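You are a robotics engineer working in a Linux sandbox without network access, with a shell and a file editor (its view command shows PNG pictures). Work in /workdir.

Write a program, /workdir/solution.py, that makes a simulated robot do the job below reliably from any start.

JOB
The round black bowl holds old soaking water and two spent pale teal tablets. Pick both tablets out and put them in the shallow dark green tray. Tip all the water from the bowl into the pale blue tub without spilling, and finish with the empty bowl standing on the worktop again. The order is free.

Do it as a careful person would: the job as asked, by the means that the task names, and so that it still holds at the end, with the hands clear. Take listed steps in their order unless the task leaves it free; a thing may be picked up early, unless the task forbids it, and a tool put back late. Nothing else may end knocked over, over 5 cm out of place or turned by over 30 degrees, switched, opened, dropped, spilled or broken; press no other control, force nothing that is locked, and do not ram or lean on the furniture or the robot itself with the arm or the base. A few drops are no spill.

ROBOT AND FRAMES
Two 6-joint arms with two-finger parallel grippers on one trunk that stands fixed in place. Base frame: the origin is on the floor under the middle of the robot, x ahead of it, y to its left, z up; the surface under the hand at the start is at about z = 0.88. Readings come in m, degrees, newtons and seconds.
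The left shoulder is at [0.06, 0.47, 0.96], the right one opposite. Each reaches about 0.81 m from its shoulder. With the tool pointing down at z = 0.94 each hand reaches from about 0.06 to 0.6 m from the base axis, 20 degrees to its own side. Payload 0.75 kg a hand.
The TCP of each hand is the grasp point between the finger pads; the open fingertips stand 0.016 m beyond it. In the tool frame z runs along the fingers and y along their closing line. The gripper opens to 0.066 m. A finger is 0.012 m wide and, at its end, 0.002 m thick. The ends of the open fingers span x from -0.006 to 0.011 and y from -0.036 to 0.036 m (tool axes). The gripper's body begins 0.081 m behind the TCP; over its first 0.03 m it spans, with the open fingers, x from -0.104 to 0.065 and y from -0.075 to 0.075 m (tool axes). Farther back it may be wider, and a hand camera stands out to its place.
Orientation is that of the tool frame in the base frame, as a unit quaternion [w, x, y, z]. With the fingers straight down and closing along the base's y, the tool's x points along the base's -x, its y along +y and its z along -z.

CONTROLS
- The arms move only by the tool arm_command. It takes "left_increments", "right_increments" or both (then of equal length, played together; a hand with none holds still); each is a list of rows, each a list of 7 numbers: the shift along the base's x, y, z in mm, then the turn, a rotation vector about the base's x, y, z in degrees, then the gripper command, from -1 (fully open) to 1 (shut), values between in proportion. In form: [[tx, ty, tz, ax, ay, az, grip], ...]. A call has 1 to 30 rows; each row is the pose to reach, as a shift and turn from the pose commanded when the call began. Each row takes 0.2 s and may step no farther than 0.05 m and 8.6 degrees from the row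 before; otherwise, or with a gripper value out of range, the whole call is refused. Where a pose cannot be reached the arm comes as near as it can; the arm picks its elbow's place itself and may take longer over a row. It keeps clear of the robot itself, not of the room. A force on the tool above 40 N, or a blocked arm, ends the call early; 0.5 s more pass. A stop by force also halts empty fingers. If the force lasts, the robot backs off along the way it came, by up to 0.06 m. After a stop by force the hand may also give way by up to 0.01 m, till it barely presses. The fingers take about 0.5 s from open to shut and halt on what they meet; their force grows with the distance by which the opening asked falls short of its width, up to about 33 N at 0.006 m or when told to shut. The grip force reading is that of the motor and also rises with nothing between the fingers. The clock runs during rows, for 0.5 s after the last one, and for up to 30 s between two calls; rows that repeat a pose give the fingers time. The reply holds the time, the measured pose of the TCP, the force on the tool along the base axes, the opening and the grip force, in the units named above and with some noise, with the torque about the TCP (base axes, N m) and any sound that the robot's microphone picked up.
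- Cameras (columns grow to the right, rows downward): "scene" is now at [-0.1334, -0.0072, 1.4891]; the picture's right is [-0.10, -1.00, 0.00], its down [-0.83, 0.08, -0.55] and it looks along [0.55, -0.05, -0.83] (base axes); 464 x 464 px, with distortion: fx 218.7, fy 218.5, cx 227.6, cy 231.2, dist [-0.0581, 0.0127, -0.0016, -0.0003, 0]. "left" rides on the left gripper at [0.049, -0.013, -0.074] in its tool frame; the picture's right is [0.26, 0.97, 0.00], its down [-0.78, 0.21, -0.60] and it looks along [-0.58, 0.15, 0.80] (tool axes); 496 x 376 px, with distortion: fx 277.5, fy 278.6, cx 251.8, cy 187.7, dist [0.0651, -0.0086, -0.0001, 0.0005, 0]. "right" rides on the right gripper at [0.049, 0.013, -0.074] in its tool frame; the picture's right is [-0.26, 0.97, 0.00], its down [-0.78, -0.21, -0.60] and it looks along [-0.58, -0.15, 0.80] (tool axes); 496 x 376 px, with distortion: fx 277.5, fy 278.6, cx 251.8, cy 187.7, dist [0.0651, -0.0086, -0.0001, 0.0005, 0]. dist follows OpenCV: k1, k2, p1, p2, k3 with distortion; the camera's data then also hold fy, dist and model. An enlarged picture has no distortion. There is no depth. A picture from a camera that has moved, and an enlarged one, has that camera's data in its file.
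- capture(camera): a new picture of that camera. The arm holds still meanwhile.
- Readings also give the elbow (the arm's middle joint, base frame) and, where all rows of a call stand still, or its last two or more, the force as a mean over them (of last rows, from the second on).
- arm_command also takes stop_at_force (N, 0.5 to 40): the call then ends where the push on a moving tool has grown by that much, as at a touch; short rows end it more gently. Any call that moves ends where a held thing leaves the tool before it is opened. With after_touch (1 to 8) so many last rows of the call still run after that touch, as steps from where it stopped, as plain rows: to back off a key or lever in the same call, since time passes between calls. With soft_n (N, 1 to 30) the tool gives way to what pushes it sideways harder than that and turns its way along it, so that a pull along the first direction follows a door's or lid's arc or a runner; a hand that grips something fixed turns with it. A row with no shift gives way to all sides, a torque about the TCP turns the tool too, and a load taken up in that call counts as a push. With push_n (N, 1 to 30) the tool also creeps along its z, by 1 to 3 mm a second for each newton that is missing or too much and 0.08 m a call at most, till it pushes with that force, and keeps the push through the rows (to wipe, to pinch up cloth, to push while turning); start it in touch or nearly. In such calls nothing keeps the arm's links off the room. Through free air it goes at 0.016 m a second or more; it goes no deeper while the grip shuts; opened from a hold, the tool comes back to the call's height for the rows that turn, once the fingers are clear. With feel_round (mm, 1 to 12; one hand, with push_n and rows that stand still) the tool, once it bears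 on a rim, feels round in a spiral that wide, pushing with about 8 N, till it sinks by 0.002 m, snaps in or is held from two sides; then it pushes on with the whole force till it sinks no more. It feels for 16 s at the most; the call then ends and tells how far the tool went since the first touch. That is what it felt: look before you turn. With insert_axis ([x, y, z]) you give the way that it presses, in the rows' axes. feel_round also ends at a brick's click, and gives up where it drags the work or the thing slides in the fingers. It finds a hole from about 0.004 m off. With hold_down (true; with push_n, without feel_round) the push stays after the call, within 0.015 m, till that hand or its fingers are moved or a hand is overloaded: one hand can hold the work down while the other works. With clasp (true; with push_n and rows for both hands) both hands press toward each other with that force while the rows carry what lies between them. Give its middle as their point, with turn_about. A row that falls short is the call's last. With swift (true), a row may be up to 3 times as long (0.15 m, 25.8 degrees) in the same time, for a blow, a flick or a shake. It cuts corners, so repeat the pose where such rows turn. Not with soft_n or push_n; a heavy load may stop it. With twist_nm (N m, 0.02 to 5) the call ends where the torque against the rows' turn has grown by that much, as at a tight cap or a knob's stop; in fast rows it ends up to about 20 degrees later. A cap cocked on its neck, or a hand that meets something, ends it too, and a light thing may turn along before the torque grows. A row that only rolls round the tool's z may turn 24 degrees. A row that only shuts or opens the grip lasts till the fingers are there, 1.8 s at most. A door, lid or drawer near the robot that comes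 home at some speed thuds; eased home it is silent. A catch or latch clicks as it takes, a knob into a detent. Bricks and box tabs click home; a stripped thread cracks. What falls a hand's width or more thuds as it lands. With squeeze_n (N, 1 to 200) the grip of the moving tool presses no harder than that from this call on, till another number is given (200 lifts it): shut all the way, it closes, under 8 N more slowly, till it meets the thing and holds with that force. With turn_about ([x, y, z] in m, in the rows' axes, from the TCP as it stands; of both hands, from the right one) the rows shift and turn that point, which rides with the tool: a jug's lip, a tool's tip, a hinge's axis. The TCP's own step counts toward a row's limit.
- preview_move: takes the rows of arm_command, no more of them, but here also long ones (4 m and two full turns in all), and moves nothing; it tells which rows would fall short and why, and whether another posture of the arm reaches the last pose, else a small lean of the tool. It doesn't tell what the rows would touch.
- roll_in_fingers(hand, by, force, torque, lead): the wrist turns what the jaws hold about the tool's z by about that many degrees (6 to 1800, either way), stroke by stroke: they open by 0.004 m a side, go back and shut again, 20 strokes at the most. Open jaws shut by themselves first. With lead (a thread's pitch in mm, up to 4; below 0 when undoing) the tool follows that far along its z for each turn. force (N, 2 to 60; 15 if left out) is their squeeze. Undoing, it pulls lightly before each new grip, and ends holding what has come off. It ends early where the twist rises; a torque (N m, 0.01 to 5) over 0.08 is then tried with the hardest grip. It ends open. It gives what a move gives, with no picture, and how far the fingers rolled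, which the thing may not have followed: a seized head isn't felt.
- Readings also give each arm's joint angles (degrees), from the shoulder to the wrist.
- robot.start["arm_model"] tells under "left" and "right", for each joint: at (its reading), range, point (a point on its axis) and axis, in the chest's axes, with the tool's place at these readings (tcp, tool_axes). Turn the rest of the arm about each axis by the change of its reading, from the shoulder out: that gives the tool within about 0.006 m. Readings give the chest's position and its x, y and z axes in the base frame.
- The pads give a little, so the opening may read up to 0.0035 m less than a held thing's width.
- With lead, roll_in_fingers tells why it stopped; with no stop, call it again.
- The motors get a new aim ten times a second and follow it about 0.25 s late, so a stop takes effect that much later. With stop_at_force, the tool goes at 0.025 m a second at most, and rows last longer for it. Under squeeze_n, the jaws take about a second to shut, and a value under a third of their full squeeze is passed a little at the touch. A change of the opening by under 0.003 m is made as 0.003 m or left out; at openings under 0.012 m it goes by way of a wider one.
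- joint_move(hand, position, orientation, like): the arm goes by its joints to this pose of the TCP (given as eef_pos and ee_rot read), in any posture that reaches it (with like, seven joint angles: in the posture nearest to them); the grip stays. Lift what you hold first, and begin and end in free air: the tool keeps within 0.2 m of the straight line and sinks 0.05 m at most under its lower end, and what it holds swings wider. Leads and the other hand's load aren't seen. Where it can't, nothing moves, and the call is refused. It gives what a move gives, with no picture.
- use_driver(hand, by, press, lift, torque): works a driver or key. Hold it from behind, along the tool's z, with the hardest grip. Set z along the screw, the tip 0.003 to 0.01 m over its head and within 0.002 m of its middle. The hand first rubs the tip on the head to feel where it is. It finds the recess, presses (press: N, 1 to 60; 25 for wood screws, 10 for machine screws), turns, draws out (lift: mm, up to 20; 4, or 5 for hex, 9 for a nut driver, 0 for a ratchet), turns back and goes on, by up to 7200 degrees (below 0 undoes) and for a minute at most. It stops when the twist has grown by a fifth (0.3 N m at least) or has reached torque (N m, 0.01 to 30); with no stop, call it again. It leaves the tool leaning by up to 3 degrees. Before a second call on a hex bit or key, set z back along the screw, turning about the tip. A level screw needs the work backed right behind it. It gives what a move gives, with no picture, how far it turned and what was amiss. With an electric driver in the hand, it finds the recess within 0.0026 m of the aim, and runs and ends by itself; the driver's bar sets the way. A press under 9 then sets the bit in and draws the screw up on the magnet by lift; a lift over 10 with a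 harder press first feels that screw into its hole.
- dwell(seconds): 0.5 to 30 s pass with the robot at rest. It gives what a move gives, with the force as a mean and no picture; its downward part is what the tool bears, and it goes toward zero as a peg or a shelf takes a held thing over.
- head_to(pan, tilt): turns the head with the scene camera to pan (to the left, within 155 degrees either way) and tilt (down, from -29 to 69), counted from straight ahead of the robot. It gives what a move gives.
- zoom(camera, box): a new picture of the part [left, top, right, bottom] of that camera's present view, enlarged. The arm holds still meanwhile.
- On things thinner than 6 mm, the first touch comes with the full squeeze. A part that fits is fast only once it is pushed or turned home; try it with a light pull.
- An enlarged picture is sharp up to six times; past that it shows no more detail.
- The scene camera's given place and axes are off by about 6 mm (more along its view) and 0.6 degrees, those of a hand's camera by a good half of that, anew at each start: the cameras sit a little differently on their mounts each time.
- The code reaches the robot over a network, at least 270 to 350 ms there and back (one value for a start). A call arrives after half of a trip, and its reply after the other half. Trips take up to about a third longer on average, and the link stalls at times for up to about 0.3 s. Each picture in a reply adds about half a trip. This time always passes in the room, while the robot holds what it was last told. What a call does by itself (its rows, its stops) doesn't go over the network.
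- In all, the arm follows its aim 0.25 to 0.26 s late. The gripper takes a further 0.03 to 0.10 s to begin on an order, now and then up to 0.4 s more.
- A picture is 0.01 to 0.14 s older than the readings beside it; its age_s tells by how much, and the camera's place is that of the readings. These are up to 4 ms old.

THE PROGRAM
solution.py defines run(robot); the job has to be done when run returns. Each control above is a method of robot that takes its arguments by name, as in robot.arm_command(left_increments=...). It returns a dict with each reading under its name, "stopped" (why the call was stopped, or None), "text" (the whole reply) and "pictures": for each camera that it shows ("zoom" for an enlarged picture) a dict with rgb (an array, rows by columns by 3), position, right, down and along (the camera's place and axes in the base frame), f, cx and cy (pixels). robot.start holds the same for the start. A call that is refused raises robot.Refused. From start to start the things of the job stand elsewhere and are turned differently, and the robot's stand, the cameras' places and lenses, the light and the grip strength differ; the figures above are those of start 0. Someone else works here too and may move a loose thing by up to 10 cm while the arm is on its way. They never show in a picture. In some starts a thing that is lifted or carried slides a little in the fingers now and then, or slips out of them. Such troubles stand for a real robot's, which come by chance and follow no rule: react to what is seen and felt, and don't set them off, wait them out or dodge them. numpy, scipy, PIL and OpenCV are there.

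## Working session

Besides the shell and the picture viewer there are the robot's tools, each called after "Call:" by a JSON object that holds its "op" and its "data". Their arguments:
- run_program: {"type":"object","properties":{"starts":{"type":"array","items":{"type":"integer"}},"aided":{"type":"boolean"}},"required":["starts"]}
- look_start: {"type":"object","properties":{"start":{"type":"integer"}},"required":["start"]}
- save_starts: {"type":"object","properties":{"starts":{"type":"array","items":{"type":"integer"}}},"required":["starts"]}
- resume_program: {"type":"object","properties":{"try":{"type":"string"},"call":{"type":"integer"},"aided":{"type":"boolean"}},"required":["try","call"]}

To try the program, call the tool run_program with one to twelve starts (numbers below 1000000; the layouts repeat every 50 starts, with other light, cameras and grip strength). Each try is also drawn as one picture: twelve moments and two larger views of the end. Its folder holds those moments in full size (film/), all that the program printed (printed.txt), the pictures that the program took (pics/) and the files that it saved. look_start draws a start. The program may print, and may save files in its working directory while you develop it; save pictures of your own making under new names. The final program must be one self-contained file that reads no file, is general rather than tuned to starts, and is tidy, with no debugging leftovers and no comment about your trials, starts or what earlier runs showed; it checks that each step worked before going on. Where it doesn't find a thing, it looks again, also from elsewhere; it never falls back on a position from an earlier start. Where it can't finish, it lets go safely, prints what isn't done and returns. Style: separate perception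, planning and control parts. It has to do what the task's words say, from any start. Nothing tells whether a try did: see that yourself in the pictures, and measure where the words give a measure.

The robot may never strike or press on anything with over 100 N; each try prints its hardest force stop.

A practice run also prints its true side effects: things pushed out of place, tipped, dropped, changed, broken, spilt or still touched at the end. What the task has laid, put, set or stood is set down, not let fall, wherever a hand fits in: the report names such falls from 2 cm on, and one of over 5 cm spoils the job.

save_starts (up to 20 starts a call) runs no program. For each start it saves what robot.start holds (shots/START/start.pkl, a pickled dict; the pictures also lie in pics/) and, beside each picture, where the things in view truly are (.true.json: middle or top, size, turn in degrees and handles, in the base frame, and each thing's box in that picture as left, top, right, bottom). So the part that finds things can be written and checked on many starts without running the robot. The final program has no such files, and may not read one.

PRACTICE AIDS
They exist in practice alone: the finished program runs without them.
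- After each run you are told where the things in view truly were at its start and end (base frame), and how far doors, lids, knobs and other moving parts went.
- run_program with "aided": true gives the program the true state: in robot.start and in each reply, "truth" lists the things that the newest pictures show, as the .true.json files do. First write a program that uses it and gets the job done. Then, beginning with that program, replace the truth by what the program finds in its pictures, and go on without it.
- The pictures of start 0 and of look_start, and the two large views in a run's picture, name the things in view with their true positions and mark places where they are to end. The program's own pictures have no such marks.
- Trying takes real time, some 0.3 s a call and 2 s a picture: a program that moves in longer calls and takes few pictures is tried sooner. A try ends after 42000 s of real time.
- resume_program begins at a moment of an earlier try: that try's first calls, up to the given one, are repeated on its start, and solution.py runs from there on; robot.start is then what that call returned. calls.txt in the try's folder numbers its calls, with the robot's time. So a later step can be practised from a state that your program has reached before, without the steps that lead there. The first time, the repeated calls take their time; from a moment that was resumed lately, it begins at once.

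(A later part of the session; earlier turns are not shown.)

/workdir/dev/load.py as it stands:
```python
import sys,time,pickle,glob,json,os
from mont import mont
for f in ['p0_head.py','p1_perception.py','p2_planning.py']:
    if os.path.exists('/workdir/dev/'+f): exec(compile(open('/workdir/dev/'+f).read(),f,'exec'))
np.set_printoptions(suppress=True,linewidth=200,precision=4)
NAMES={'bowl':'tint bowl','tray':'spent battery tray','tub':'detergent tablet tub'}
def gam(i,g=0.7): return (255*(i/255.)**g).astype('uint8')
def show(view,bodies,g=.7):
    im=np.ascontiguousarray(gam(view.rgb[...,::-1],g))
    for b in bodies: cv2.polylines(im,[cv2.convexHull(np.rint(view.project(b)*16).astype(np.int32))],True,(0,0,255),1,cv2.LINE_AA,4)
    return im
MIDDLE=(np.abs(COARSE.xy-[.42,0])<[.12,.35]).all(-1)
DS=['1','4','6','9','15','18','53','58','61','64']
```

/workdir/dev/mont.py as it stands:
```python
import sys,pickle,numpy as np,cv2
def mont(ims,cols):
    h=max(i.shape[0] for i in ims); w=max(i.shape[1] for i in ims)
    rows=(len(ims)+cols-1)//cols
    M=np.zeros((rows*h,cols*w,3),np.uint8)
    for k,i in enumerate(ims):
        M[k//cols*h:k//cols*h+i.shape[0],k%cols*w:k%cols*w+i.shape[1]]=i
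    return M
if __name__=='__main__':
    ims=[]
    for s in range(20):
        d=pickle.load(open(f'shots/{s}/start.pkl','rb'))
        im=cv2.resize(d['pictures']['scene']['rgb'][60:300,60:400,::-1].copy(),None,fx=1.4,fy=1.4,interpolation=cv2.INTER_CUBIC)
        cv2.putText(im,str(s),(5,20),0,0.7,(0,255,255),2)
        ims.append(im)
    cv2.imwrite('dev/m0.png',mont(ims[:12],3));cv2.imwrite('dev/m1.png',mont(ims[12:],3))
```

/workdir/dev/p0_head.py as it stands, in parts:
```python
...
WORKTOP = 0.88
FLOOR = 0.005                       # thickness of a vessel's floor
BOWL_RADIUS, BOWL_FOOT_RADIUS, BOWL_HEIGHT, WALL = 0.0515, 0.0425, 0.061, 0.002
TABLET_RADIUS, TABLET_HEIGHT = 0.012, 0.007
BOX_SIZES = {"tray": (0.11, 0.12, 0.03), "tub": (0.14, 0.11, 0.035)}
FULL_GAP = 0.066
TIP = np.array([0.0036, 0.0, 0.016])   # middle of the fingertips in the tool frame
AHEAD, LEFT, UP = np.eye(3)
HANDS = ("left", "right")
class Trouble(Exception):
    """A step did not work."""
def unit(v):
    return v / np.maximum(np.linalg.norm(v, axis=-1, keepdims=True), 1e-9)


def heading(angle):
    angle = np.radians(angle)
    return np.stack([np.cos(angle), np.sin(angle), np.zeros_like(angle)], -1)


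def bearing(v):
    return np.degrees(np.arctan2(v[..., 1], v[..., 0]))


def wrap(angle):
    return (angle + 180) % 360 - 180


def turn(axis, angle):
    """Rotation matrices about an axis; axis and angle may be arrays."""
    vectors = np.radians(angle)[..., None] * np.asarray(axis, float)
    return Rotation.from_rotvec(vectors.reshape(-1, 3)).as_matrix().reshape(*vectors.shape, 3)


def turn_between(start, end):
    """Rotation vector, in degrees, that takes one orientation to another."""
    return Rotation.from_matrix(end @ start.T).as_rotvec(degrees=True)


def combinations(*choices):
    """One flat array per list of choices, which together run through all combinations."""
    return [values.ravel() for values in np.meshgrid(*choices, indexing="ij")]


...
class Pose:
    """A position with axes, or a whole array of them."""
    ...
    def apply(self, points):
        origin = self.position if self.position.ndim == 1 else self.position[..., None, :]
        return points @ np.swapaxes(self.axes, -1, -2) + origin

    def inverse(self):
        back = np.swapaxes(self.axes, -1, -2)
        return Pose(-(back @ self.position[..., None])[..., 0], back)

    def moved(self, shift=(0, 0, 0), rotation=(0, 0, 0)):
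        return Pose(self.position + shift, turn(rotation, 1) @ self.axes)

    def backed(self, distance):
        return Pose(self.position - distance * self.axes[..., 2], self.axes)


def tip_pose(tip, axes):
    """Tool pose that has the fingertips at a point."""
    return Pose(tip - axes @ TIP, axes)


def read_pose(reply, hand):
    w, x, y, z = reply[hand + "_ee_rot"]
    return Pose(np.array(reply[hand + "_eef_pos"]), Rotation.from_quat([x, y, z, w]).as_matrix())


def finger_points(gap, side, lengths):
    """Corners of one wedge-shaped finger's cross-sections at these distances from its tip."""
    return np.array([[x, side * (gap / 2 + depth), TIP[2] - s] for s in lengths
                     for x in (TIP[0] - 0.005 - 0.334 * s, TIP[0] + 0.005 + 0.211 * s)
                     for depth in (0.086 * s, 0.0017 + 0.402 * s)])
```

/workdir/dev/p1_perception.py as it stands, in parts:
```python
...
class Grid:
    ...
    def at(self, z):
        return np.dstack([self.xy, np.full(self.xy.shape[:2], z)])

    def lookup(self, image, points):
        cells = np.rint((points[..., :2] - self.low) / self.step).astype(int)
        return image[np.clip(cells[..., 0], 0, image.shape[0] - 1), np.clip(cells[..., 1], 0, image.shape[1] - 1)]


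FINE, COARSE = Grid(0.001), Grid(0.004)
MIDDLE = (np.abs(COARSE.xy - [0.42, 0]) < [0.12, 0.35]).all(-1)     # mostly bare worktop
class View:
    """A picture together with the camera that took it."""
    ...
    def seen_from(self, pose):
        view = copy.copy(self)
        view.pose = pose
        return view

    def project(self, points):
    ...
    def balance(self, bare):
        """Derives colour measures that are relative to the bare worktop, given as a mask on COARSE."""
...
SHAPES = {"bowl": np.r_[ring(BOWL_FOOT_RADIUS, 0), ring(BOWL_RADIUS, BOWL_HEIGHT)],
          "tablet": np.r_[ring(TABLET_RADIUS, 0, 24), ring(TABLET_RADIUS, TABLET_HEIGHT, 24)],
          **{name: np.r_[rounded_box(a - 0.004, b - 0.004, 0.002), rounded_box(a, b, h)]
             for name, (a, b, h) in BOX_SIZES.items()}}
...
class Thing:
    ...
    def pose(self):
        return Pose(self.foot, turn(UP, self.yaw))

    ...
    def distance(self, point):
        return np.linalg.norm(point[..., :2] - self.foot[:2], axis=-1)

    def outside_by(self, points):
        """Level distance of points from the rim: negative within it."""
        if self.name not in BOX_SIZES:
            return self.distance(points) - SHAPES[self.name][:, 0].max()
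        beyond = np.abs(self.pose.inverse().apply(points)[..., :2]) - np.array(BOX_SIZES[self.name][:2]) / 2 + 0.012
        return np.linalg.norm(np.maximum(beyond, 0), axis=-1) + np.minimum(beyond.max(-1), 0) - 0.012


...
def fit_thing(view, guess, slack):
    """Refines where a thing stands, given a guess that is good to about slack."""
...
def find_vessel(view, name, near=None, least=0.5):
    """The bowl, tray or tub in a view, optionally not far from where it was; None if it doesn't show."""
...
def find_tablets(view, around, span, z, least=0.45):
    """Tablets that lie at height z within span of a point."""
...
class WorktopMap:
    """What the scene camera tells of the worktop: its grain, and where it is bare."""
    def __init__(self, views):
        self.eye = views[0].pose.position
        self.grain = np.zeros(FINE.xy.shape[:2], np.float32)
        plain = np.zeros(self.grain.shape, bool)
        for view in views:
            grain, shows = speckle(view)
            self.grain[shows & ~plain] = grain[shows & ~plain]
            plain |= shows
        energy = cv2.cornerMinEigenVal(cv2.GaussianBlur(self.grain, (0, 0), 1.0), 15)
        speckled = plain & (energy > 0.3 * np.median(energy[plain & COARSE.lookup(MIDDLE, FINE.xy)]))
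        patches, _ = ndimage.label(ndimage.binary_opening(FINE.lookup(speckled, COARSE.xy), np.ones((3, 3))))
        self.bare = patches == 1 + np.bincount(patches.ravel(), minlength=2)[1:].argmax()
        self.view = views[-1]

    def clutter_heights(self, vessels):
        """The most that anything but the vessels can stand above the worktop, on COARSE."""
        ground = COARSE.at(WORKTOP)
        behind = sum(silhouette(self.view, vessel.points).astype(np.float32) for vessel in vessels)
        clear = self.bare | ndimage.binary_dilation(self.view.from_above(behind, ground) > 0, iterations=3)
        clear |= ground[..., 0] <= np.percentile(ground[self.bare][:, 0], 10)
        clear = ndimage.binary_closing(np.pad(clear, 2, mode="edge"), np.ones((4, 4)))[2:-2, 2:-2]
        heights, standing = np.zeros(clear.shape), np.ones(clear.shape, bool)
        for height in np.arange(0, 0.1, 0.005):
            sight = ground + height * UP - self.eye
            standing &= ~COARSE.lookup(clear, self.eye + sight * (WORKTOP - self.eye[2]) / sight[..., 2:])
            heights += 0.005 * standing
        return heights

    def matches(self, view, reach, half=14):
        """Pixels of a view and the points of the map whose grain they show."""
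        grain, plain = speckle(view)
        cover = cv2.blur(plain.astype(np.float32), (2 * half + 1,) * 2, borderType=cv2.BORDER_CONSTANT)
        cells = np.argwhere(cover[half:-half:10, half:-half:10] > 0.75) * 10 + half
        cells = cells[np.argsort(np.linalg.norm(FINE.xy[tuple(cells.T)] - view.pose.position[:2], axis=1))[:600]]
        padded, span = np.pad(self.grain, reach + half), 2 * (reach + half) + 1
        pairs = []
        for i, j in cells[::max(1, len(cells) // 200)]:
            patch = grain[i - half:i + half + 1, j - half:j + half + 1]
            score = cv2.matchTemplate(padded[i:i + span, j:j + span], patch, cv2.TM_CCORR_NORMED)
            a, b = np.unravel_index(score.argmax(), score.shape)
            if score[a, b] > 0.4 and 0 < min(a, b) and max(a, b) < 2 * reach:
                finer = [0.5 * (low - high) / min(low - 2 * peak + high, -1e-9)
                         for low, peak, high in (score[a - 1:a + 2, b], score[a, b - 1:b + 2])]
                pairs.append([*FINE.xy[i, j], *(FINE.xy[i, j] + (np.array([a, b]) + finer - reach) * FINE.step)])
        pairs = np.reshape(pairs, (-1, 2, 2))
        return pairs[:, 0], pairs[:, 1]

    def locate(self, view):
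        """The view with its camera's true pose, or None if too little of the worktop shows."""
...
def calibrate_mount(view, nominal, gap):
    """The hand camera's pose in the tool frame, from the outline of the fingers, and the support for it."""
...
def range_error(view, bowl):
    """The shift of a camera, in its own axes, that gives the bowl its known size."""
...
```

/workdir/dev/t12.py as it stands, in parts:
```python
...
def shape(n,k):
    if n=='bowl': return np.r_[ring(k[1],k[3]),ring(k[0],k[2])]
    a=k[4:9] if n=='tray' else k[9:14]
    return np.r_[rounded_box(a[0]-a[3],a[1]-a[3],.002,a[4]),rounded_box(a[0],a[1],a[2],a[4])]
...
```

View /workdir/dev/v.png

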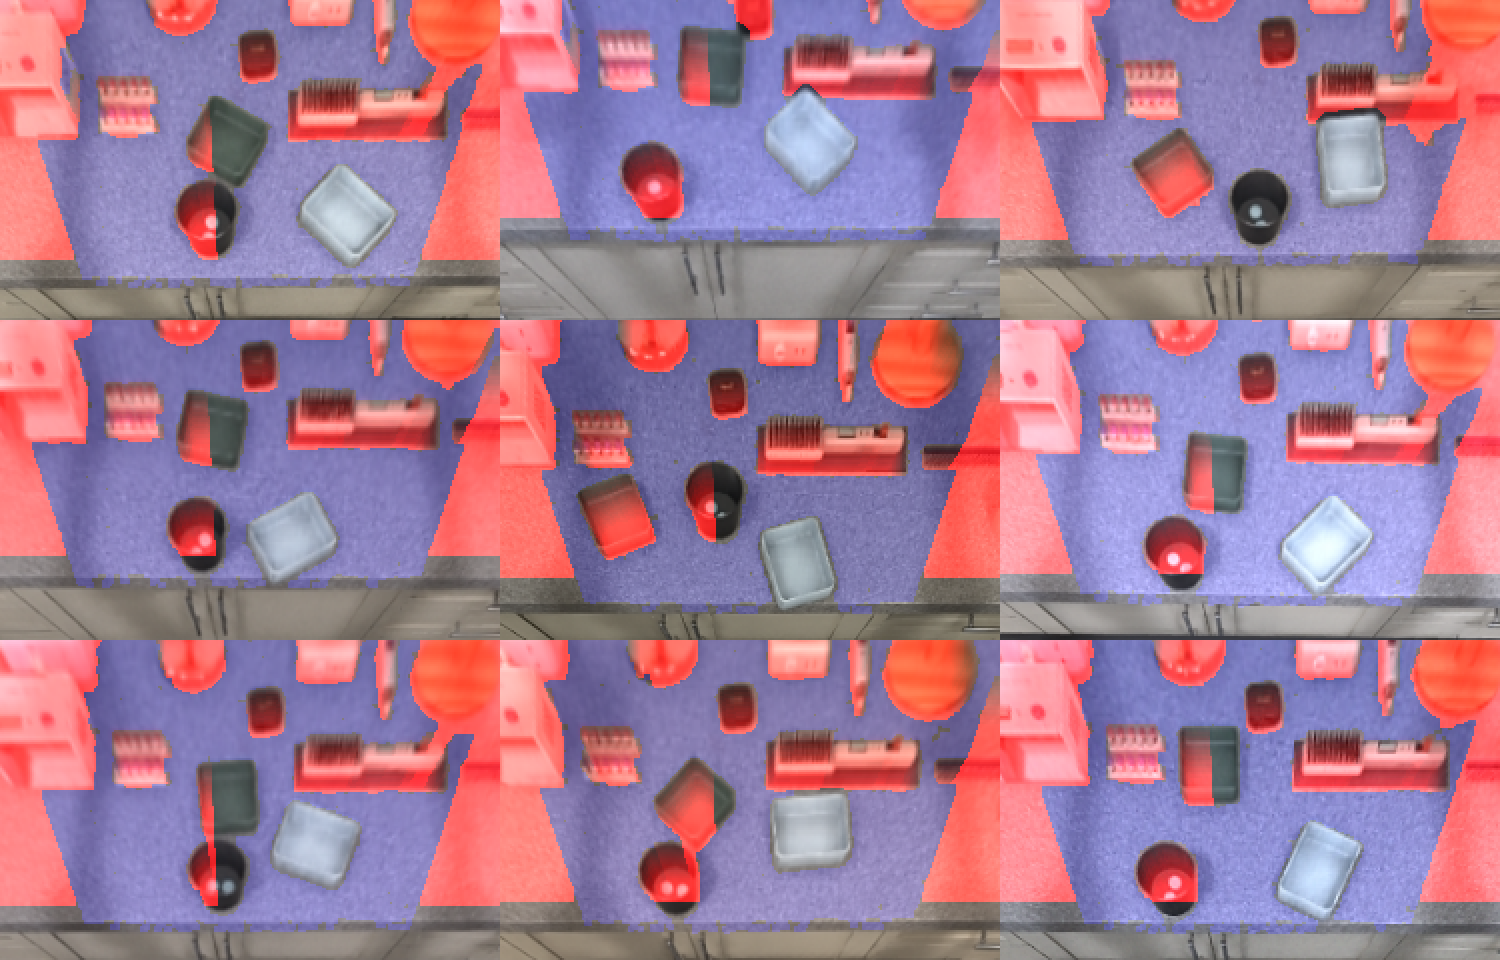

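```bash
cd /workdir/dev; python - <<'E'
s=open('p1_perception.py').read()
s=s.replace('''        self.view = views[-1]
''','')
a=s.index('    def clutter_heights'); b=s.index('    def matches')
s=s[:a]+'''    def covered(self, points):
        """The spots of the worktop that points hide from the scene camera."""
        sight = points - self.eye
        return self.eye + sight * (WORKTOP - self.eye[2]) / sight[..., 2:]

    def clutter_heights(self, vessels):
        """The most that anything but the vessels can stand above the worktop, on COARSE."""
        hidden = np.zeros(self.bare.shape, np.uint8)
        for vessel in vessels:
            cv2.fillConvexPoly(hidden, cv2.convexHull(COARSE.cells(self.covered(vessel.points))[:, ::-1].copy()), 1)
        clear = self.bare | ndimage.binary_dilation(hidden, iterations=3)
        clear |= COARSE.xy[..., 0] <= np.percentile(COARSE.xy[self.bare][:, 0], 15)
        standing = ndimage.binary_opening(~clear, np.ones((4, 4)))
        heights, clutter = np.zeros(clear.shape), standing.copy()
        for height in np.arange(0, 0.1, 0.005):
            standing &= COARSE.lookup(clutter, self.covered(COARSE.at(WORKTOP + height)))
            heights += 0.005 * standing
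        return ndimage.maximum_filter(heights, 5)

'''+s[b:]
s=s.replace('''    def lookup(self, image, points):
        cells = np.rint((points[..., :2] - self.low) / self.step).astype(int)
''','''    def cells(self, points):
        return np.rint((points[..., :2] - self.low) / self.step).astype(np.int32)

    def lookup(self, image, points):
        cells = self.cells(points)
''')
open('p1_perception.py','w').write(s)
E
cat > p2_planning.py <<'E'


# ------------------------------------------------------------------------------------ planning

SHOULDERS = {"left": np.array([0.06, 0.47, 0.96]), "right": np.array([0.06, -0.47, 0.96])}
UPPER_ARM, FOREARM, HAND_LENGTH = 0.306, 0.3, 0.2
DOWN = np.diag([-1.0, 1.0, -1.0])
TABLET_GAP, RIM_GAP = 0.032, 0.026      # how wide the fingers open for a grasp
PINCH_DEPTH = 0.024                     # how far the fingertips reach below the bowl's rim
TAPER = np.degrees(np.arctan2(BOWL_RADIUS - BOWL_FOOT_RADIUS, BOWL_HEIGHT))
TILTS = np.arange(0.0, 113.0, 8.0)
HAND_BODY = np.vstack([np.stack(combinations(*block), -1) for block in (
    ((-0.03, 0.03), (-0.08, -0.04, 0, 0.04, 0.08), (-0.081, -0.115)),       # rail
    ((0.067,), (-0.026, 0, 0.026), (-0.079, -0.105)),                       # camera
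    ((-0.11, -0.07), (-0.03, 0.03), (-0.1, -0.17)),                         # bracket
    ((-0.04, 0.04), (-0.04, 0.04), (-0.15, -0.2, -0.24)))])                 # wrist


def tool_axes(yaw, lean=0.0, bank=0.0):
    """Fingers that close across the heading yaw, tipped from straight down towards it by lean."""
    return turn(UP, yaw) @ turn(LEFT, -np.asarray(lean)) @ turn(AHEAD, bank) @ DOWN


def both_fingers(gap, spacing):
    return np.vstack([finger_points(gap, side, np.arange(0, 0.08, spacing)) for side in (-1, 1)])


def reach_margin(hand, poses):
    """How far, roughly in metres, the arm stays from its limits and from a straight wrist."""
    def angle(sine, cosine):
        return np.degrees(np.arctan2(sine.sum(-1), cosine.sum(-1)))

    x, y, z = np.moveaxis(poses.axes, -1, 0)
    span = poses.position - HAND_LENGTH * z - SHOULDERS[hand]
    length = np.linalg.norm(span, axis=-1, keepdims=True)
    side = unit(np.cross(UP, span))
    along = (length ** 2 + UPPER_ARM ** 2 - FOREARM ** 2) / (2 * length)
    elbow = unit(span) * along + np.cross(unit(span), side) * np.sqrt(np.maximum(UPPER_ARM ** 2 - along ** 2, 0))
    forearm = unit(span - elbow)
    hinge = unit(np.cross(forearm, z))
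    bend = angle(np.cross(forearm, z) * hinge, forearm * z)
    swivel, roll = angle(z * side, z * np.cross(side, forearm)), angle(-x * hinge, y * hinge)
    degrees = np.min([bend - 20, 122 - bend, 150 - np.abs(swivel), 168 - np.abs(roll)], 0)
    return np.min([0.594 - length[..., 0], length[..., 0] - 0.25, elbow[..., 2] - 0.06, 0.002 * degrees], 0)


def glide(hand, start, end, step, step_angle):
    """Poses from start to end in even steps. The yaw goes the way round that the wrist allows."""
    def values(pose):
        level = turn(unit(np.cross(pose.axes[:, 2], -UP)), np.degrees(np.arccos(np.clip(-pose.axes[2, 2], -1, 1))))
        outward = bearing(pose.position - SHOULDERS[hand])
        yaw = outward + wrap(bearing(-level @ pose.axes[:, 0]) - outward)
        return np.r_[pose.position, yaw, turn_between(DOWN, turn(UP, -yaw) @ pose.axes)]

    first, last = values(start), values(end)
    if np.linalg.norm(turn_between(start.axes, end.axes)) < 30:
        last[3] = first[3] + wrap(last[3] - first[3])
    change = last - first
    count = max(np.linalg.norm(change[:3]) / step, (abs(change[3]) + np.linalg.norm(change[4:])) / step_angle, 1)
    blend = np.linspace(first, last, int(np.ceil(count)) + 1)[1:]
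    return Pose(blend[:, :3], turn(UP, blend[:, 3]) @ turn(blend[:, 4:], 1) @ DOWN)


def best(scores):
    """Index of the highest score, or None if all candidates are ruled out."""
    return int(np.argmax(scores)) if np.isfinite(scores).any() else None


class Scene:
    """Where the things stand, and the room that they leave for a hand."""

    def __init__(self, vessels, clutter):
        self.vessels, self.clutter = vessels, clutter
        self.tablets = []

    def holder(self, point):
        """The vessel that a point lies in, if any."""
        return next((vessel for vessel in self.vessels.values() if vessel.outside_by(point) < 0), None)

    def clearance(self, points, within=None, ignoring=()):
        """The least gap between each set of points and the things, from inside the vessel named within."""
        height, clutter = points[..., 2] - WORKTOP, COARSE.lookup(self.clutter, points)
        gaps = np.where(clutter > 0, height - clutter, 1.0)
        for vessel in self.vessels.values():
            if vessel.name not in ignoring:
                above = height - SHAPES[vessel.name][:, 2].max()
                beside = vessel.outside_by(points)
                if vessel.name == within:
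                    beside = -beside - 2 * WALL + np.minimum(above, 0) * np.tan(np.radians(TAPER))
                gaps = np.minimum(gaps, np.maximum(beside, above))
        return gaps.min(-1)

    def body_clearance(self, poses, ignoring=()):
        points = poses.apply(HAND_BODY)
        return np.minimum(self.clearance(points, ignoring=ignoring), points[..., 2].min(-1) - WORKTOP)

    def tablet_clearance(self, points, tablets):
        gaps = [np.maximum(tablet.outside_by(points), points[..., 2] - tablet.foot[2] - TABLET_HEIGHT).min(-1)
                for tablet in tablets]
        return np.min([np.ones(points.shape[:-2])] + gaps, 0)


def entry_pose(grasp, level):
    """The pose straight back along the fingers at which their tips are at a level."""
    tip = grasp.position + grasp.axes @ TIP
    return grasp.backed(((level - tip[..., 2]) / -grasp.axes[..., 2, 2])[..., None])


def look_pose(grasp):
    """A pose near a grasp from which the hand camera sees past the fingers to the bowl."""
    entry = entry_pose(grasp, WORKTOP + BOWL_HEIGHT + 0.045)
    return Pose(entry.position + 0.02 * grasp.axes[..., 0], grasp.axes)


def plan_pick(scene, tablet, hand, axes=None):
    """The best grasp of a tablet for a hand, optionally close to given axes, and its score."""
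    if axes is None:
        candidates = tool_axes(*combinations(np.arange(0, 360, 10), np.arange(-28, 41, 4), np.arange(-8, 9, 4)))
    else:
        candidates = turn(np.stack(combinations(*[np.arange(-6, 7, 2)] * 2, np.arange(-12, 13, 4)), -1), 1) @ axes
    tips = tablet.foot + 0.002 * (UP + candidates[..., 2])
    grasps = tip_pose(tips, candidates)
    margin = np.minimum(reach_margin(hand, grasps), reach_margin(hand, entry_pose(grasps, WORKTOP + BOWL_HEIGHT + 0.02)))
    grasps, margin = grasps[margin > 0], margin[margin > 0]
    holder = scene.holder(tablet.foot)
    points = grasps.apply(both_fingers(TABLET_GAP, 0.005))
    room = np.minimum(scene.clearance(points, holder and holder.name),
                      scene.tablet_clearance(points, [other for other in scene.tablets if other is not tablet]))
    room = np.minimum(room, scene.body_clearance(grasps) - 0.01)
    scores = (np.minimum(room, 0.008) + 0.05 * np.minimum(margin, 0.03) - 0.02 * np.abs(grasps.axes[:, 2, 1])
              - 0.01 * (1 + grasps.axes[:, 2, 2]) - 0.001 * grasps.axes[:, 2, 0] * -1)
    choice = best(np.where(room > -0.004, scores, -np.inf))
    return (None, -np.inf) if choice is None else (grasps[choice], scores[choice])


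def plan_place(scene, hand, grasp):
    """Where and how a hand sets the tablet that it took with a grasp into the tray."""
    tray = scene.vessels["tray"]
    offsets = np.arange(-0.028, 0.029, 0.007)
    x, y, yaw, lean = combinations(offsets, offsets, np.arange(0, 360, 15), np.arange(-20, 51, 5))
    spots = tray.pose.apply(np.c_[x, y, np.full(len(x), FLOOR)])
    free = np.all([np.ones(len(x), bool)] + [other.distance(spots) > 0.036 for other in scene.tablets], 0)
    poses = tip_pose(spots, tool_axes(yaw, lean))
    margin = np.minimum(reach_margin(hand, poses), reach_margin(hand, poses.moved(0.05 * UP)))
    usable = free & (margin > 0)
    poses, margin, x, y, lean = (values[usable] for values in (poses, margin, x, y, lean))
    points = poses.apply(both_fingers(TABLET_GAP + 0.004, 0.01))
    room = np.min([scene.clearance(points, "tray"), scene.tablet_clearance(points, scene.tablets) + 0.004,
                   scene.body_clearance(poses) - 0.005], 0)
    tipping = np.abs(lean - np.degrees(np.arcsin(-grasp.axes[2, 0])))
    scores = np.minimum(room, 0.014) + 0.2 * np.minimum(margin, 0.025) - 0.00008 * tipping - 0.05 * np.hypot(x, y)
    choice = best(np.where(room > -0.03, scores, -np.inf))
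    return None if choice is None else poses[choice]


def pinch(side, lean):
    """The tool's pose, in the bowl's frame, for a pinch of the rim at bearing 0.

    side is 1 or -1 for the two ways round; lean tips the fingers along the rim.
    """
    axes = turn(LEFT, TAPER) @ tool_axes(-90 * np.asarray(side), lean)
    radius = BOWL_RADIUS - WALL - 0.5 * PINCH_DEPTH * np.tan(np.radians(TAPER))
    middle = np.array([radius, 0, BOWL_HEIGHT - 0.5 * PINCH_DEPTH])
    return tip_pose(middle + axes[..., 2] * 0.5 * PINCH_DEPTH / -axes[..., 2:, 2], axes)


def pouring_poses(tub, lip, towards, tilt):
    """The bowl's poses as it tips, with its rim's point at bearing lip leading, towards a heading."""
    angle = np.radians(tilt)
    hanging = np.maximum(BOWL_HEIGHT * np.cos(angle) - (BOWL_RADIUS - BOWL_FOOT_RADIUS) * np.sin(angle), 0)
    spout = tub.foot + UP * (BOX_SIZES["tub"][2] + 0.025 + hanging)[..., None] + 0.005 * heading(towards)
    axes = turn(UP, towards) @ turn(LEFT, tilt)
    return Pose(spout - axes @ [BOWL_RADIUS, 0, BOWL_HEIGHT], axes @ turn(UP, -np.asarray(lip)))


def plan_pour(scene, hand, hold):
    """The best pour for a hand that has the pose hold in the bowl's frame: the bowl's poses and a score."""
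    lip, towards = combinations(np.arange(75, 286, 15), np.arange(0, 360, 15))
    bowls = pouring_poses(scene.vessels["tub"], lip[:, None], towards[:, None], TILTS)
    margin = reach_margin(hand, bowls @ hold).min(-1)
    bowls, margin, towards = bowls[margin > 0], margin[margin > 0], towards[margin > 0]
    room = scene.body_clearance(bowls @ hold, ignoring=["bowl"]).min(-1)
    room = np.minimum(room, scene.clearance(bowls.apply(SHAPES["bowl"][::4]), ignoring=["bowl", "tub"]).min(-1) + 0.02)
    lengthwise = np.abs(np.cos(np.radians(towards - scene.vessels["tub"].yaw)))
    scores = np.minimum(room, 0.06) + np.minimum(margin, 0.05) + 0.01 * lengthwise
    choice = best(np.where(room > 0.02, scores, -np.inf))
    return (None, -np.inf) if choice is None else (bowls[choice], scores[choice])


def plan_pinch(scene, hand, hold):
    """The best bearing at which a hand takes the standing bowl with a hold: the bowl's pose and a score."""
    bearings = np.arange(0, 360, 10)
    bowls = Pose(np.tile(scene.vessels["bowl"].foot, (len(bearings), 1)), turn(UP, bearings))
    grasps = bowls @ hold
    margin = np.min([reach_margin(hand, poses) for poses in (grasps, grasps.backed(0.06), grasps.moved(0.07 * UP))], 0)
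    room = np.minimum(scene.body_clearance(grasps),
                      scene.clearance(grasps.apply(both_fingers(RIM_GAP, 0.01)), ignoring=["bowl"]) + 0.01)
    scores = np.minimum(room, 0.03) + np.minimum(margin, 0.03)
    choice = best(np.where((room > 0.012) & (margin > 0), scores, -np.inf))
    return (None, -np.inf) if choice is None else (bowls[choice], scores[choice])
E
sed -i 's/^MIDDLE=.*//' load.py
cat >> load.py <<'E'
def true_scene(s):
    J=json.load(open(glob.glob(f'/workdir/shots/{s}/pics/*scene*.true.json')[0]))['things']; T={t['name']:t for t in J}
    S=Scene({n:Thing(n,np.array([*T[NAMES[n]]['centre'][:2],WORKTOP]),T[NAMES[n]]['yaw']) for n in NAMES},np.zeros(COARSE.xy.shape[:2]))
    b=S.vessels['bowl']; S.tablets=[Thing('tablet',b.foot+UP*FLOOR+k*.016*heading(b.yaw)) for k in (1,-1)]
    return S
def lean_of(p): return np.degrees(np.arcsin(-p.axes[2,0])),np.degrees(np.arcsin(p.axes[2,1]))
E
cat > t18.py <<'E'
from load import *
for s in range(20):
    S=true_scene(s); o=[]; t0=time.time()
    for t in S.tablets:
        for h in HANDS:
            g,sc=plan_pick(S,t,h)
            if g is None: o.append(h[0]+' ---'.ljust(26)); continue
            p=plan_place(S,h,g)
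            o.append('%s %4.1f l%3.0f b%2.0f pl %s'%(h[0],sc*1000,*lean_of(g),'---     ' if p is None else '%3.0f m%3.0f'%(lean_of(p)[0],1000*reach_margin(h,p))))
    t1=time.time(); R=[]
    for h in HANDS:
        for side in (1,-1):
            for lean in range(-30,61,10):
                H=pinch(side,lean); b,s1=plan_pinch(S,h,H)
                if b is None: continue
                p,s2=plan_pour(S,h,H)
                if p is not None: R.append((s1+s2-.0006*abs(lean),h,side,lean,s1,s2,bearing(p.axes[-1][:,2]),wrap(bearing(p.axes[-1][:,2])-bearing(p.axes[0][:,0]))))
    R.sort(reverse=True)
    print('%2d'%s,*o,'%.1fs'%(t1-t0),[(r[1][0],r[2],r[3],round(r[4]*1000),round(r[5]*1000),round(r[6]),round(r[7])) for r in R[:2]],'%.1fs'%(time.time()-t1),sep=' | ')
E
python t18.py
```

```text
 0 | l  2.3 l -8 b 0 pl  25 m 44 | r ---                       | l  2.3 l -8 b 0 pl  25 m 44 | r ---                       | 0.5s | [('r', 1, 50, 56, 117, 135, -90), ('r', -1, 50, 56, 117, -45, 90)] | 0.2s
 1 | l  2.3 l -8 b 0 pl  20 m 45 | r -5.4 l 20 b-4 pl  35 m 43 | l  2.3 l -8 b 0 pl  20 m 45 | r ---                       | 0.7s | [('r', 1, 40, 60, 107, -60, -120), ('r', -1, 40, 60, 106, 150, 120)] | 0.3s
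 2 | l  2.3 l -8 b 0 pl -10 m 26 | r ---                       | l  2.3 l -8 b 0 pl -10 m 26 | r ---                       | 0.9s | [('r', 1, 40, 60, 111, -45, -120), ('r', -1, 40, 60, 111, 135, 120)] | 0.2s
 3 | l  2.3 l -8 b 0 pl -15 m 42 | r  1.2 l 16 b 0 pl  40 m 28 | l  2.3 l -8 b 0 pl -15 m 42 | r ---                       | 0.8s | [('r', -1, -30, 60, 104, 150, -90), ('r', -1, 40, 60, 107, 135, 120)] | 0.3s
 4 | l  2.1 l -8 b 0 pl  45 m 14 | r ---                       | l  2.1 l -8 b 0 pl  45 m 14 | r ---                       | 0.3s | [('r', -1, 60, 48, 110, -60, 75), ('r', 1, 60, 46, 110, -45, -135)] | 0.1s
 5 | l  2.3 l -8 b 0 pl -20 m 41 | r ---                       | l  2.3 l -8 b 0 pl -20 m 41 | r -7.0 l 20 b-8 pl  50 m 17 | 0.7s | [('r', -1, -30, 60, 107, 150, -90), ('r', -1, 50, 56, 117, 135, 120)] | 0.3s
 6 | l -2.3 l 16 b 4 pl  15 m 87 | r  2.3 l -8 b 0 pl  45 m 13 | l -4.9 l -0 b-8 pl  -0 m 70 | r  1.0 l -8 b 0 pl  45 m 13 | 1.6s | [('r', 1, -30, 60, 104, -75, 90), ('r', 1, -20, 60, 97, -75, 105)] | 0.3s
 7 | l  2.3 l -8 b 0 pl -15 m 43 | r -2.1 l 20 b 0 pl  45 m 23 | l  2.3 l -8 b 0 pl -15 m 43 | r ---                       | 0.9s | [('r', -1, -30, 60, 105, 150, -90), ('r', 1, 40, 60, 109, -45, -120)] | 0.3s
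 8 | l  2.3 l -8 b 0 pl -10 m 48 | r ---                       | l  2.3 l -8 b 0 pl -10 m 48 | r ---                       | 1.3s | [('r', -1, 50, 56, 118, 135, 120), ('r', 1, 50, 56, 114, 135, -90)] | 0.2s
 9 | l  2.2 l -8 b 0 pl  35 m 43 | r ---                       | l  2.3 l -8 b 0 pl  35 m 43 | r ---                       | 0.4s | [('r', 1, 50, 56, 118, -30, -120), ('r', -1, 50, 56, 117, 135, 120)] | 0.3s
10 | l  2.3 l -8 b 0 pl  25 m 47 | r ---                       | l  2.3 l -8 b 0 pl  25 m 47 | r ---                       | 0.5s | [('r', -1, 40, 60, 100, 120, 150), ('r', 1, 40, 60, 99, -45, -135)] | 0.2s
11 | l  2.3 l -8 b 0 pl -20 m 33 | r ---                       | l  2.3 l -8 b 0 pl -20 m 33 | r ---                       | 0.6s | [('r', -1, 40, 60, 114, 150, 120), ('r', 1, 40, 60, 114, -45, -120)] | 0.2s
12 | l  2.3 l -8 b 0 pl  25 m 44 | r ---                       | l  2.3 l -8 b 0 pl  25 m 44 | r ---                       | 0.5s | [('r', 1, 40, 60, 114, -45, -120), ('r', -1, 40, 60, 114, 135, 120)] | 0.2s
13 | l  2.3 l -8 b 0 pl  25 m 41 | r  1.1 l 16 b 0 pl  45 m 17 | l  2.0 l 16 b 0 pl  25 m 41 | r -6.7 l  4 b-8 pl  45 m 17 | 0.7s | [('r', -1, 40, 60, 109, 150, 120), ('r', 1, 40, 60, 108, -45, -120)] | 0.3s
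14 | l  2.3 l -8 b 0 pl  40 m 13 | r ---                       | l  2.3 l -8 b 0 pl  40 m 13 | r ---                       | 0.3s | [('r', -1, 40, 60, 114, 150, 120), ('r', 1, 40, 60, 112, -45, -120)] | 0.3s
15 | l  1.2 l -8 b 0 pl -10 m 68 | r -2.0 l 20 b 0 pl ---      | l  1.1 l -8 b 0 pl -10 m 68 | r ---                       | 1.7s | [('r', 1, -30, 60, 107, -45, 90), ('r', -1, 40, 60, 111, 150, 120)] | 0.3s
16 | l  2.3 l -8 b 0 pl -20 m 49 | r ---                       | l  2.2 l 16 b 0 pl  20 m 43 | r ---                       | 0.7s | [('r', 1, 40, 60, 111, -60, -120), ('r', -1, 40, 60, 109, 135, 120)] | 0.2s
17 | l  2.2 l 16 b 0 pl  25 m 37 | r ---                       | l  2.3 l -8 b 0 pl  25 m 37 | r -4.9 l 20 b 4 pl  45 m 28 | 0.6s | [('r', -1, -30, 60, 104, 165, -90), ('r', 1, 40, 60, 109, -30, -120)] | 0.4s
18 | l  2.3 l -8 b 0 pl -10 m 40 | r ---                       | l  2.3 l -8 b 0 pl -10 m 40 | r ---                       | 0.9s | [('r', 1, 40, 60, 114, -45, -120), ('r', -1, 40, 60, 114, 150, 120)] | 0.3s
19 | l  2.3 l -8 b 0 pl -15 m 34 | r ---                       | l  2.3 l -8 b 0 pl -15 m 34 | r -4.8 l 20 b 4 pl  50 m 15 | 0.7s | [('r', 1, 40, 60, 108, -60, -120), ('r', -1, 40, 60, 106, 165, 120)] | 0.3s
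```

```bash
cd /workdir/dev; cat > p3_control.py <<'E'


# ------------------------------------------------------------------------------------- control

class Arm:
    """One arm, driven in true poses: the readings' error is known from the hand camera's last look."""

    def __init__(self, robot, hand):
        self.robot, self.hand, self.reply = robot, hand, robot.start
        self.grip = -1.0
        self.shift, self.twist = np.zeros(3), np.eye(3)
        self.nominal = self.reading.inverse() @ View(robot.start["pictures"][hand]).pose
        self.mount, self.mount_support = self.nominal, 0.0

    @property
    def reading(self):
        return read_pose(self.reply, self.hand)

    @property
    def pose(self):
        reading = self.reading
        return Pose(reading.position + self.shift, self.twist @ reading.axes)

    @property
    def gap(self):
        return self.reply[self.hand + "_finger_gap"]

    def send(self, poses, **options):
        """Plays one row for each pose, counted from where the hand is; tells why it stopped, if it did."""
        here = self.pose
        rows = [[*(pose.position - here.position) * 1000, *self.twist.T @ turn_between(here.axes, pose.axes), self.grip]
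                for pose in poses]
        self.reply = self.robot.arm_command(**{self.hand + "_increments": rows}, **options)
        return self.reply["stopped"]

    def follow(self, waypoints, step=0.03, step_angle=6.0):
        """Moves through waypoints in rows of at most step and step_angle."""
        pending = [pose for start, end in zip([self.pose, *waypoints], waypoints)
                   for pose in glide(self.hand, start, end, step, step_angle)]
        while pending:
            pending[:1] = glide(self.hand, self.pose, pending[0], 0.045, 8.0)
            if self.send(pending[:29] + pending[:29][-1:]):
                raise Trouble(f"the {self.hand} arm was stopped: {self.reply['stopped']}")
            del pending[:29]

    def settle(self, goal, across=0.001, upward=0.004, tries=4):
        """Corrects for the soft joints until the hand is near enough to a goal."""
        for _ in range(tries):
            miss = goal.position - self.pose.position
            if np.linalg.norm(miss[:2]) < across and abs(miss[2]) < upward:
                break
            self.follow([goal])

    def set_gap(self, gap, **options):
        self.grip = 1 - 2 * gap / FULL_GAP
        self.send([self.pose] * 4, **options)

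    def look(self, worktop):
        """A picture from the hand camera, which also tells the hand's true pose; None if it doesn't."""
        self.reply = self.robot.capture(camera=self.hand)
        camera = self.pose @ self.mount
        view = worktop.locate(View(self.reply["pictures"][self.hand]).seen_from(camera))
        if view is None:
            return None
        if self.gap > FULL_GAP - 0.001:
            mount, support = calibrate_mount(view, self.nominal, self.gap)
            if support > max(self.mount_support + 0.02, 0.4):
                self.mount, self.mount_support = mount, support
        pose, reading = view.pose @ self.mount.inverse(), self.reading
        self.shift, self.twist = pose.position - reading.position, pose.axes @ reading.axes.T
        return view

    def park(self):
        self.follow([Pose(np.array([0.3, SHOULDERS[self.hand][1], 1.16]), DOWN)], 0.045, 8.0)


class Head:
    """The scene camera."""

    def __init__(self, robot):
        self.robot, self.offset, self.bare = robot, np.zeros(3), MIDDLE

    def corrected(self, picture):
        view = View(picture)
        return view.seen_from(view.pose.moved(view.pose.axes @ self.offset)).balance(self.bare)

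    def overview(self):
        self.wide = self.corrected(self.robot.capture(camera="scene")["pictures"]["scene"])
        return self.wide

    def close_up(self, point, spread):
        """An enlarged picture around a point; spread is half its width over its distance."""
        half = spread * self.wide.lens[0, 0]
        middle = np.clip(self.wide.project(point), half, np.array(self.wide.rgb.shape[1::-1]) - half)
        box = [int(value) for value in (*middle - half, *middle + half)]
        return self.corrected(self.robot.zoom(camera="scene", box=box)["pictures"]["zoom"])
E
cat > dev_log.py <<'E'


import pickle
class Logged:
    def __init__(s,r): s.r=r; s.start=r.start; s.Refused=r.Refused; s.log=[]; s.notes=[]
    def __getattr__(s,n):
        def f(**k):
            o=getattr(s.r,n)(**k); s.log.append((n,k,o)); return o
        return f
_run=run
def run(robot):
    global LOG
    LOG=Logged(robot)
    try: _run(LOG)
    finally: pickle.dump(dict(start=robot.start,log=LOG.log,notes=LOG.notes),open('log.pkl','wb'))
def note(*a):
    LOG.notes.append((len(LOG.log),' '.join(str(np.round(x,4)) if isinstance(x,(float,np.ndarray)) else str(x) for x in a)))
E
cat > exp1.py <<'E'


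def run(robot):
    arms={h:Arm(robot,h) for h in HANDS}; head=Head(robot)
    for a in arms.values(): a.park()
    robot.head_to(pan=0,tilt=47)
    wide=head.overview()
    V={n:find_vessel(wide,n) for n in ('bowl','tray','tub')}
    head.offset=range_error(head.close_up(V['bowl'].foot+.03*UP,.15),V['bowl'])
    M=WorktopMap([head.close_up(np.array([.45,y,WORKTOP]),.27) for y in (0,.3,-.3)]); head.bare=M.bare
    S=Scene(V,M.clutter_heights(V.values()))
    a=arms['left']; b=V['bowl']
    def see():
        v=a.look(M); assert v is not None
        b=V['bowl']=fit_thing(v,V['bowl'],.008); S.tablets=find_tablets(v,b.foot,.032,WORKTOP+FLOOR)
        note('look',a.shift,turn_between(np.eye(3),a.twist),'mount',a.mount.position-a.nominal.position,a.mount_support,'bowl',b.foot,b.support,[(t.foot.round(4),round(t.support,2)) for t in S.tablets])
    def st(tag): note(tag,'tip',a.pose.apply(TIP),'F',np.array(a.reply[a.hand+'_force']),'gap',a.gap,a.reply[a.hand+'_finger_force'],a.reply['stopped'])
    a.follow([look_pose(tip_pose(b.foot,tool_axes(bearing(b.foot-SHOULDERS[a.hand]),-8.)))]); see()
    for k in range(2):
        t=S.tablets[0]; g,sc=plan_pick(S,t,a.hand); a.follow([look_pose(g)]); see()
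        t=min(S.tablets,key=lambda o:o.distance(t.foot)); g,sc=plan_pick(S,t,a.hand,g.axes); note('grasp',g.apply(TIP),sc)
        a.grip=1-2*TABLET_GAP/FULL_GAP
        e=entry_pose(g,WORKTOP+BOWL_HEIGHT+.012); a.follow([e]); st('entry'); a.settle(e); st('settled')
        e=entry_pose(g,WORKTOP+.022); a.follow([e],.01); st('low'); a.settle(e,upward=.01); st('settled'); a.look(M); st('relook')
        for i in range(8):
            z=a.pose.apply(TIP)[2]; a.follow([entry_pose(g,z-.003)]); st('down')
        a.set_gap(0,squeeze_n=10); st('shut'); robot.capture(camera=a.hand)
        e=entry_pose(g,WORKTOP+BOWL_HEIGHT+.03); a.follow([e],.015); st('up'); a.settle(e,.005,.008); st('up'); robot.capture(camera=a.hand)
        S.tablets=[o for o in S.tablets if o is not t]+([Thing('tablet',last)] if k else []); p=plan_place(S,a.hand,g); last=p.apply(TIP); note('place',last)
        a.follow([p.moved(.08*UP)]); st('over'); note(a.look(M) is not None); st('look'); head.close_up(V['tray'].foot,.27)
        a.follow([p.moved(.015*UP)],.015); st('low'); a.settle(p.moved(.015*UP),.003,.005); st('low')
        for i in range(7):
            a.follow([a.pose.moved(-.003*UP)]); st('down')
        a.set_gap(.036); st('open'); a.follow([p.moved(.1*UP)]); a.set_gap(FULL_GAP); a.look(M)
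        S.tablets=S.tablets[:1]
    a.park(); head.close_up(V['tray'].foot,.27)
E
cat > mk.sh <<'E'
#!/bin/bash
cd /workdir/dev; cat p0_head.py p1_perception.py p2_planning.py p3_control.py "$@" > ../solution.py
E
chmod +x mk.sh; ./mk.sh exp1.py dev_log.py; python -c "import ast;ast.parse(open('/workdir/solution.py').read())"
```

```text
(no output)
```

Call:
{"op": "run_program", "data": {"starts": [0], "aided": true}}

```text
start 0: the program crashed; ended at 12 s after 10 calls; force stops 0; side effects: none; picture: runs/006_start0/film.png
truly, at the start (base frame, m): cleaning tablet middle [0.317, 0.102, 0.888], turned -173.0 degrees; spent battery tray middle [0.547, 0.082, 0.895], turned 158.0 degrees; cleaning tablet middle [0.349, 0.106, 0.888], turned -173.0 degrees; tint bowl middle [0.333, 0.104, 0.91], turned -173.0 degrees; detergent tablet tub middle [0.44, -0.108, 0.897], turned -45.0 degrees; brush cup middle [0.448, -0.53, 0.928], turned 0.0 degrees; powder brush middle [0.42, -0.65, 0.888], turned 0.0 degrees; powder brush middle [0.42, -0.685, 0.888], turned 0.0 degrees; comb middle [0.583, -0.45, 0.883], turned -90.0 degrees; press-on nail holder middle [0.578, 0.28, 0.894], turned -90.0 degrees
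truly, at the end (base frame, m): cleaning tablet middle [0.317, 0.102, 0.888], turned -173.0 degrees; spent battery tray middle [0.547, 0.082, 0.895], turned 158.0 degrees; cleaning tablet middle [0.349, 0.106, 0.888], turned -173.0 degrees; tint bowl middle [0.333, 0.104, 0.91], turned -173.0 degrees; detergent tablet tub middle [0.44, -0.108, 0.897], turned -45.0 degrees; brush cup middle [0.448, -0.53, 0.928], turned 0.0 degrees; press-on nail holder middle [0.578, 0.28, 0.894], turned -90.0 degrees; powder brush middle [0.42, -0.65, 0.888], turned 0.0 degrees; powder brush middle [0.42, -0.685, 0.888], turned 0.0 degrees; press-on nail holder middle [0.633, 0.28, 0.894], turned -90.0 degrees; heated hair brush middle [0.598, -0.18, 0.901], turned -90.0 degrees; comb middle [0.583, -0.45, 0.883], turned -90.0 degrees; powder compact lid middle [0.703, 0.03, 0.895], turned to -0.0 degrees (shut 0.0, open 125.0); powder compact middle [0.703, 0.03, 0.885], turned -82.0 degrees; heat mat middle [0.598, -0.18, 0.881], turned -90.0 degrees; heated hair brush switch middle [0.598, -0.271, 0.916], slid to -0.0 (shut 0.0, open 0.013)
truly, parts that move: nail lamp start button slides from 0 (shut) to 3 (open) mm: -0 at the start, -0 to -0 on the way, -0 at the end; heated hair brush switch slides from 0 (shut) to 13 (open) mm: -0 at the start, -0 to -0 on the way, -0 at the end; powder compact lid turns from 0 (shut) to 125 (open) degrees: -0 at the start, -0 to -0 on the way, -0 at the end
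Traceback (most recent call last):
  File "solution.py", line 830, in run
    try: _run(LOG)
         ~~~~^^^^^
  File "solution.py", line 798, in run
    a.follow([look_pose(tip_pose(b.foot,tool_axes(bearing(b.foot-SHOULDERS[a.hand]),-8.)))]); see()
                                                                                              ~~~^^
  File "solution.py", line 794, in see
    v=a.look(M); assert v is not None
  File "solution.py", line 745, in look
    camera = self.pose @ self.mount
             ^^^^^^^^^
  File "solution.py", line 705, in pose
    reading = self.reading
              ^^^^^^^^^^^^
  File "solution.py", line 701, in reading
    return read_pose(self.reply, self.hand)
  File "solution.py", line 100, in read_pose
    w, x, y, z = reply[hand + "_ee_rot"]
                 ~~~~~^^^^^^^^^^^^^^^^^^
KeyError: 'left_ee_rot'
```

```bash
cd /workdir/dev; python - <<'E'
import pickle
L=pickle.load(open('../runs/006_start0/log.pkl','rb'))
for n,k,o in L['log'][-3:]: print(n,list(o.keys())); print(o['text'][:600])
s=open('p3_control.py').read()
s=s.replace('''        self.robot, self.hand, self.reply = robot, hand, robot.start
        self.grip = -1.0
''','''        self.robot, self.hand, self.reply = robot, hand, robot.start
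        self.reading, self.grip = read_pose(robot.start, hand), -1.0
''')
s=s.replace('''    @property
    def reading(self):
        return read_pose(self.reply, self.hand)

''','')
s=s.replace('''        reading = self.reading
        return Pose(reading.position + self.shift, self.twist @ reading.axes)''','''        return Pose(self.reading.position + self.shift, self.twist @ self.reading.axes)''')
s=s.replace('''**options)
        return self.reply["stopped"]''','''**options)
        self.reading = read_pose(self.reply, self.hand)
        return self.reply["stopped"]''')
s=s.replace('''        self.reply = self.robot.capture(camera=self.hand)
        camera = self.pose @ self.mount
        view = worktop.locate(View(self.reply["pictures"][self.hand]).seen_from(camera))
''','''        view = View(self.robot.capture(camera=self.hand)["pictures"][self.hand])
        self.reading = view.pose @ self.nominal.inverse()
        view = worktop.locate(view.seen_from(self.pose @ self.mount))
''')
s=s.replace('''        pose, reading = view.pose @ self.mount.inverse(), self.reading
        self.shift, self.twist = pose.position - reading.position, pose.axes @ reading.axes.T''','''        pose = view.pose @ self.mount.inverse()
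        self.shift, self.twist = pose.position - self.reading.position, pose.axes @ self.reading.axes.T''')
open('p3_control.py','w').write(s)
E
./mk.sh exp1.py dev_log.py
cat > notes.py <<'E'
import pickle,sys,glob
L=pickle.load(open(glob.glob(f'/workdir/runs/*{sys.argv[1]}/log.pkl')[0],'rb'))
for n,t in L['notes']:
    if len(sys.argv)<3 or any(w in t for w in sys.argv[2:]): print(n,t.replace('np.float64','').replace('array','').replace('  ',' '))
E
```

```text
zoom ['stopped', 'text', '3.79 times; it has an f, cx and cy of its own', 'truth', 'pictures']
3.79 times; it has an f, cx and cy of its own
arm_command ['stopped', 'text', 'clock', 'left_eef_pos', 'left_ee_rot', 'left_force', 'left_ft_torque', 'left_finger_gap', 'left_finger_force', 'left_joint angles', 'left_elbow', 'right_eef_pos', 'right_ee_rot', 'right_force', 'right_ft_torque', 'right_finger_gap', 'right_finger_force', 'right_joint angles', 'right_elbow', "left joints allow a turn about the tool's z of", 'chest position', 'chest axes', 'head pan, tilt', 'truth', 'pictures']
clock: 11.8
left_eef_pos: [0.3292, 0.1052, 1.0016]
left_ee_rot: [-0.065, 0.444, 0.893, 0.028]
left_force: [-11.4, 18.0, -7.7]
left_ft_torque: [-0.41, -0.17, 0.03]
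left_finger_gap: 0.0659
left_finger_force: 0.1
left_joint angles: [53.3, 25.2, 0.0, 66.1, 0.6, 96.8, 0.4]
left_elbow: [0.168, 0.324, 1.2061]
right_eef_pos: [0.3006, -0.47, 1.1587]
right_ee_rot: [-0.003, 0.001, 1.0, 0.0]
right_force: [1.6, 0.7, 0.7]
right_ft_torque: [0.04, 0.12, 0.05]
right_finger_gap: 0.0659
right_finger_force: 0.0
right_joint angles: [0.0, -19.2, 0.0, 90.7, 0.0, 108.9, 0.1]
right_elbow: [0.0167, -0.4701, 1.2631]
lef
capture ['stopped', 'text', 'taken', 'truth', 'pictures']
taken
```

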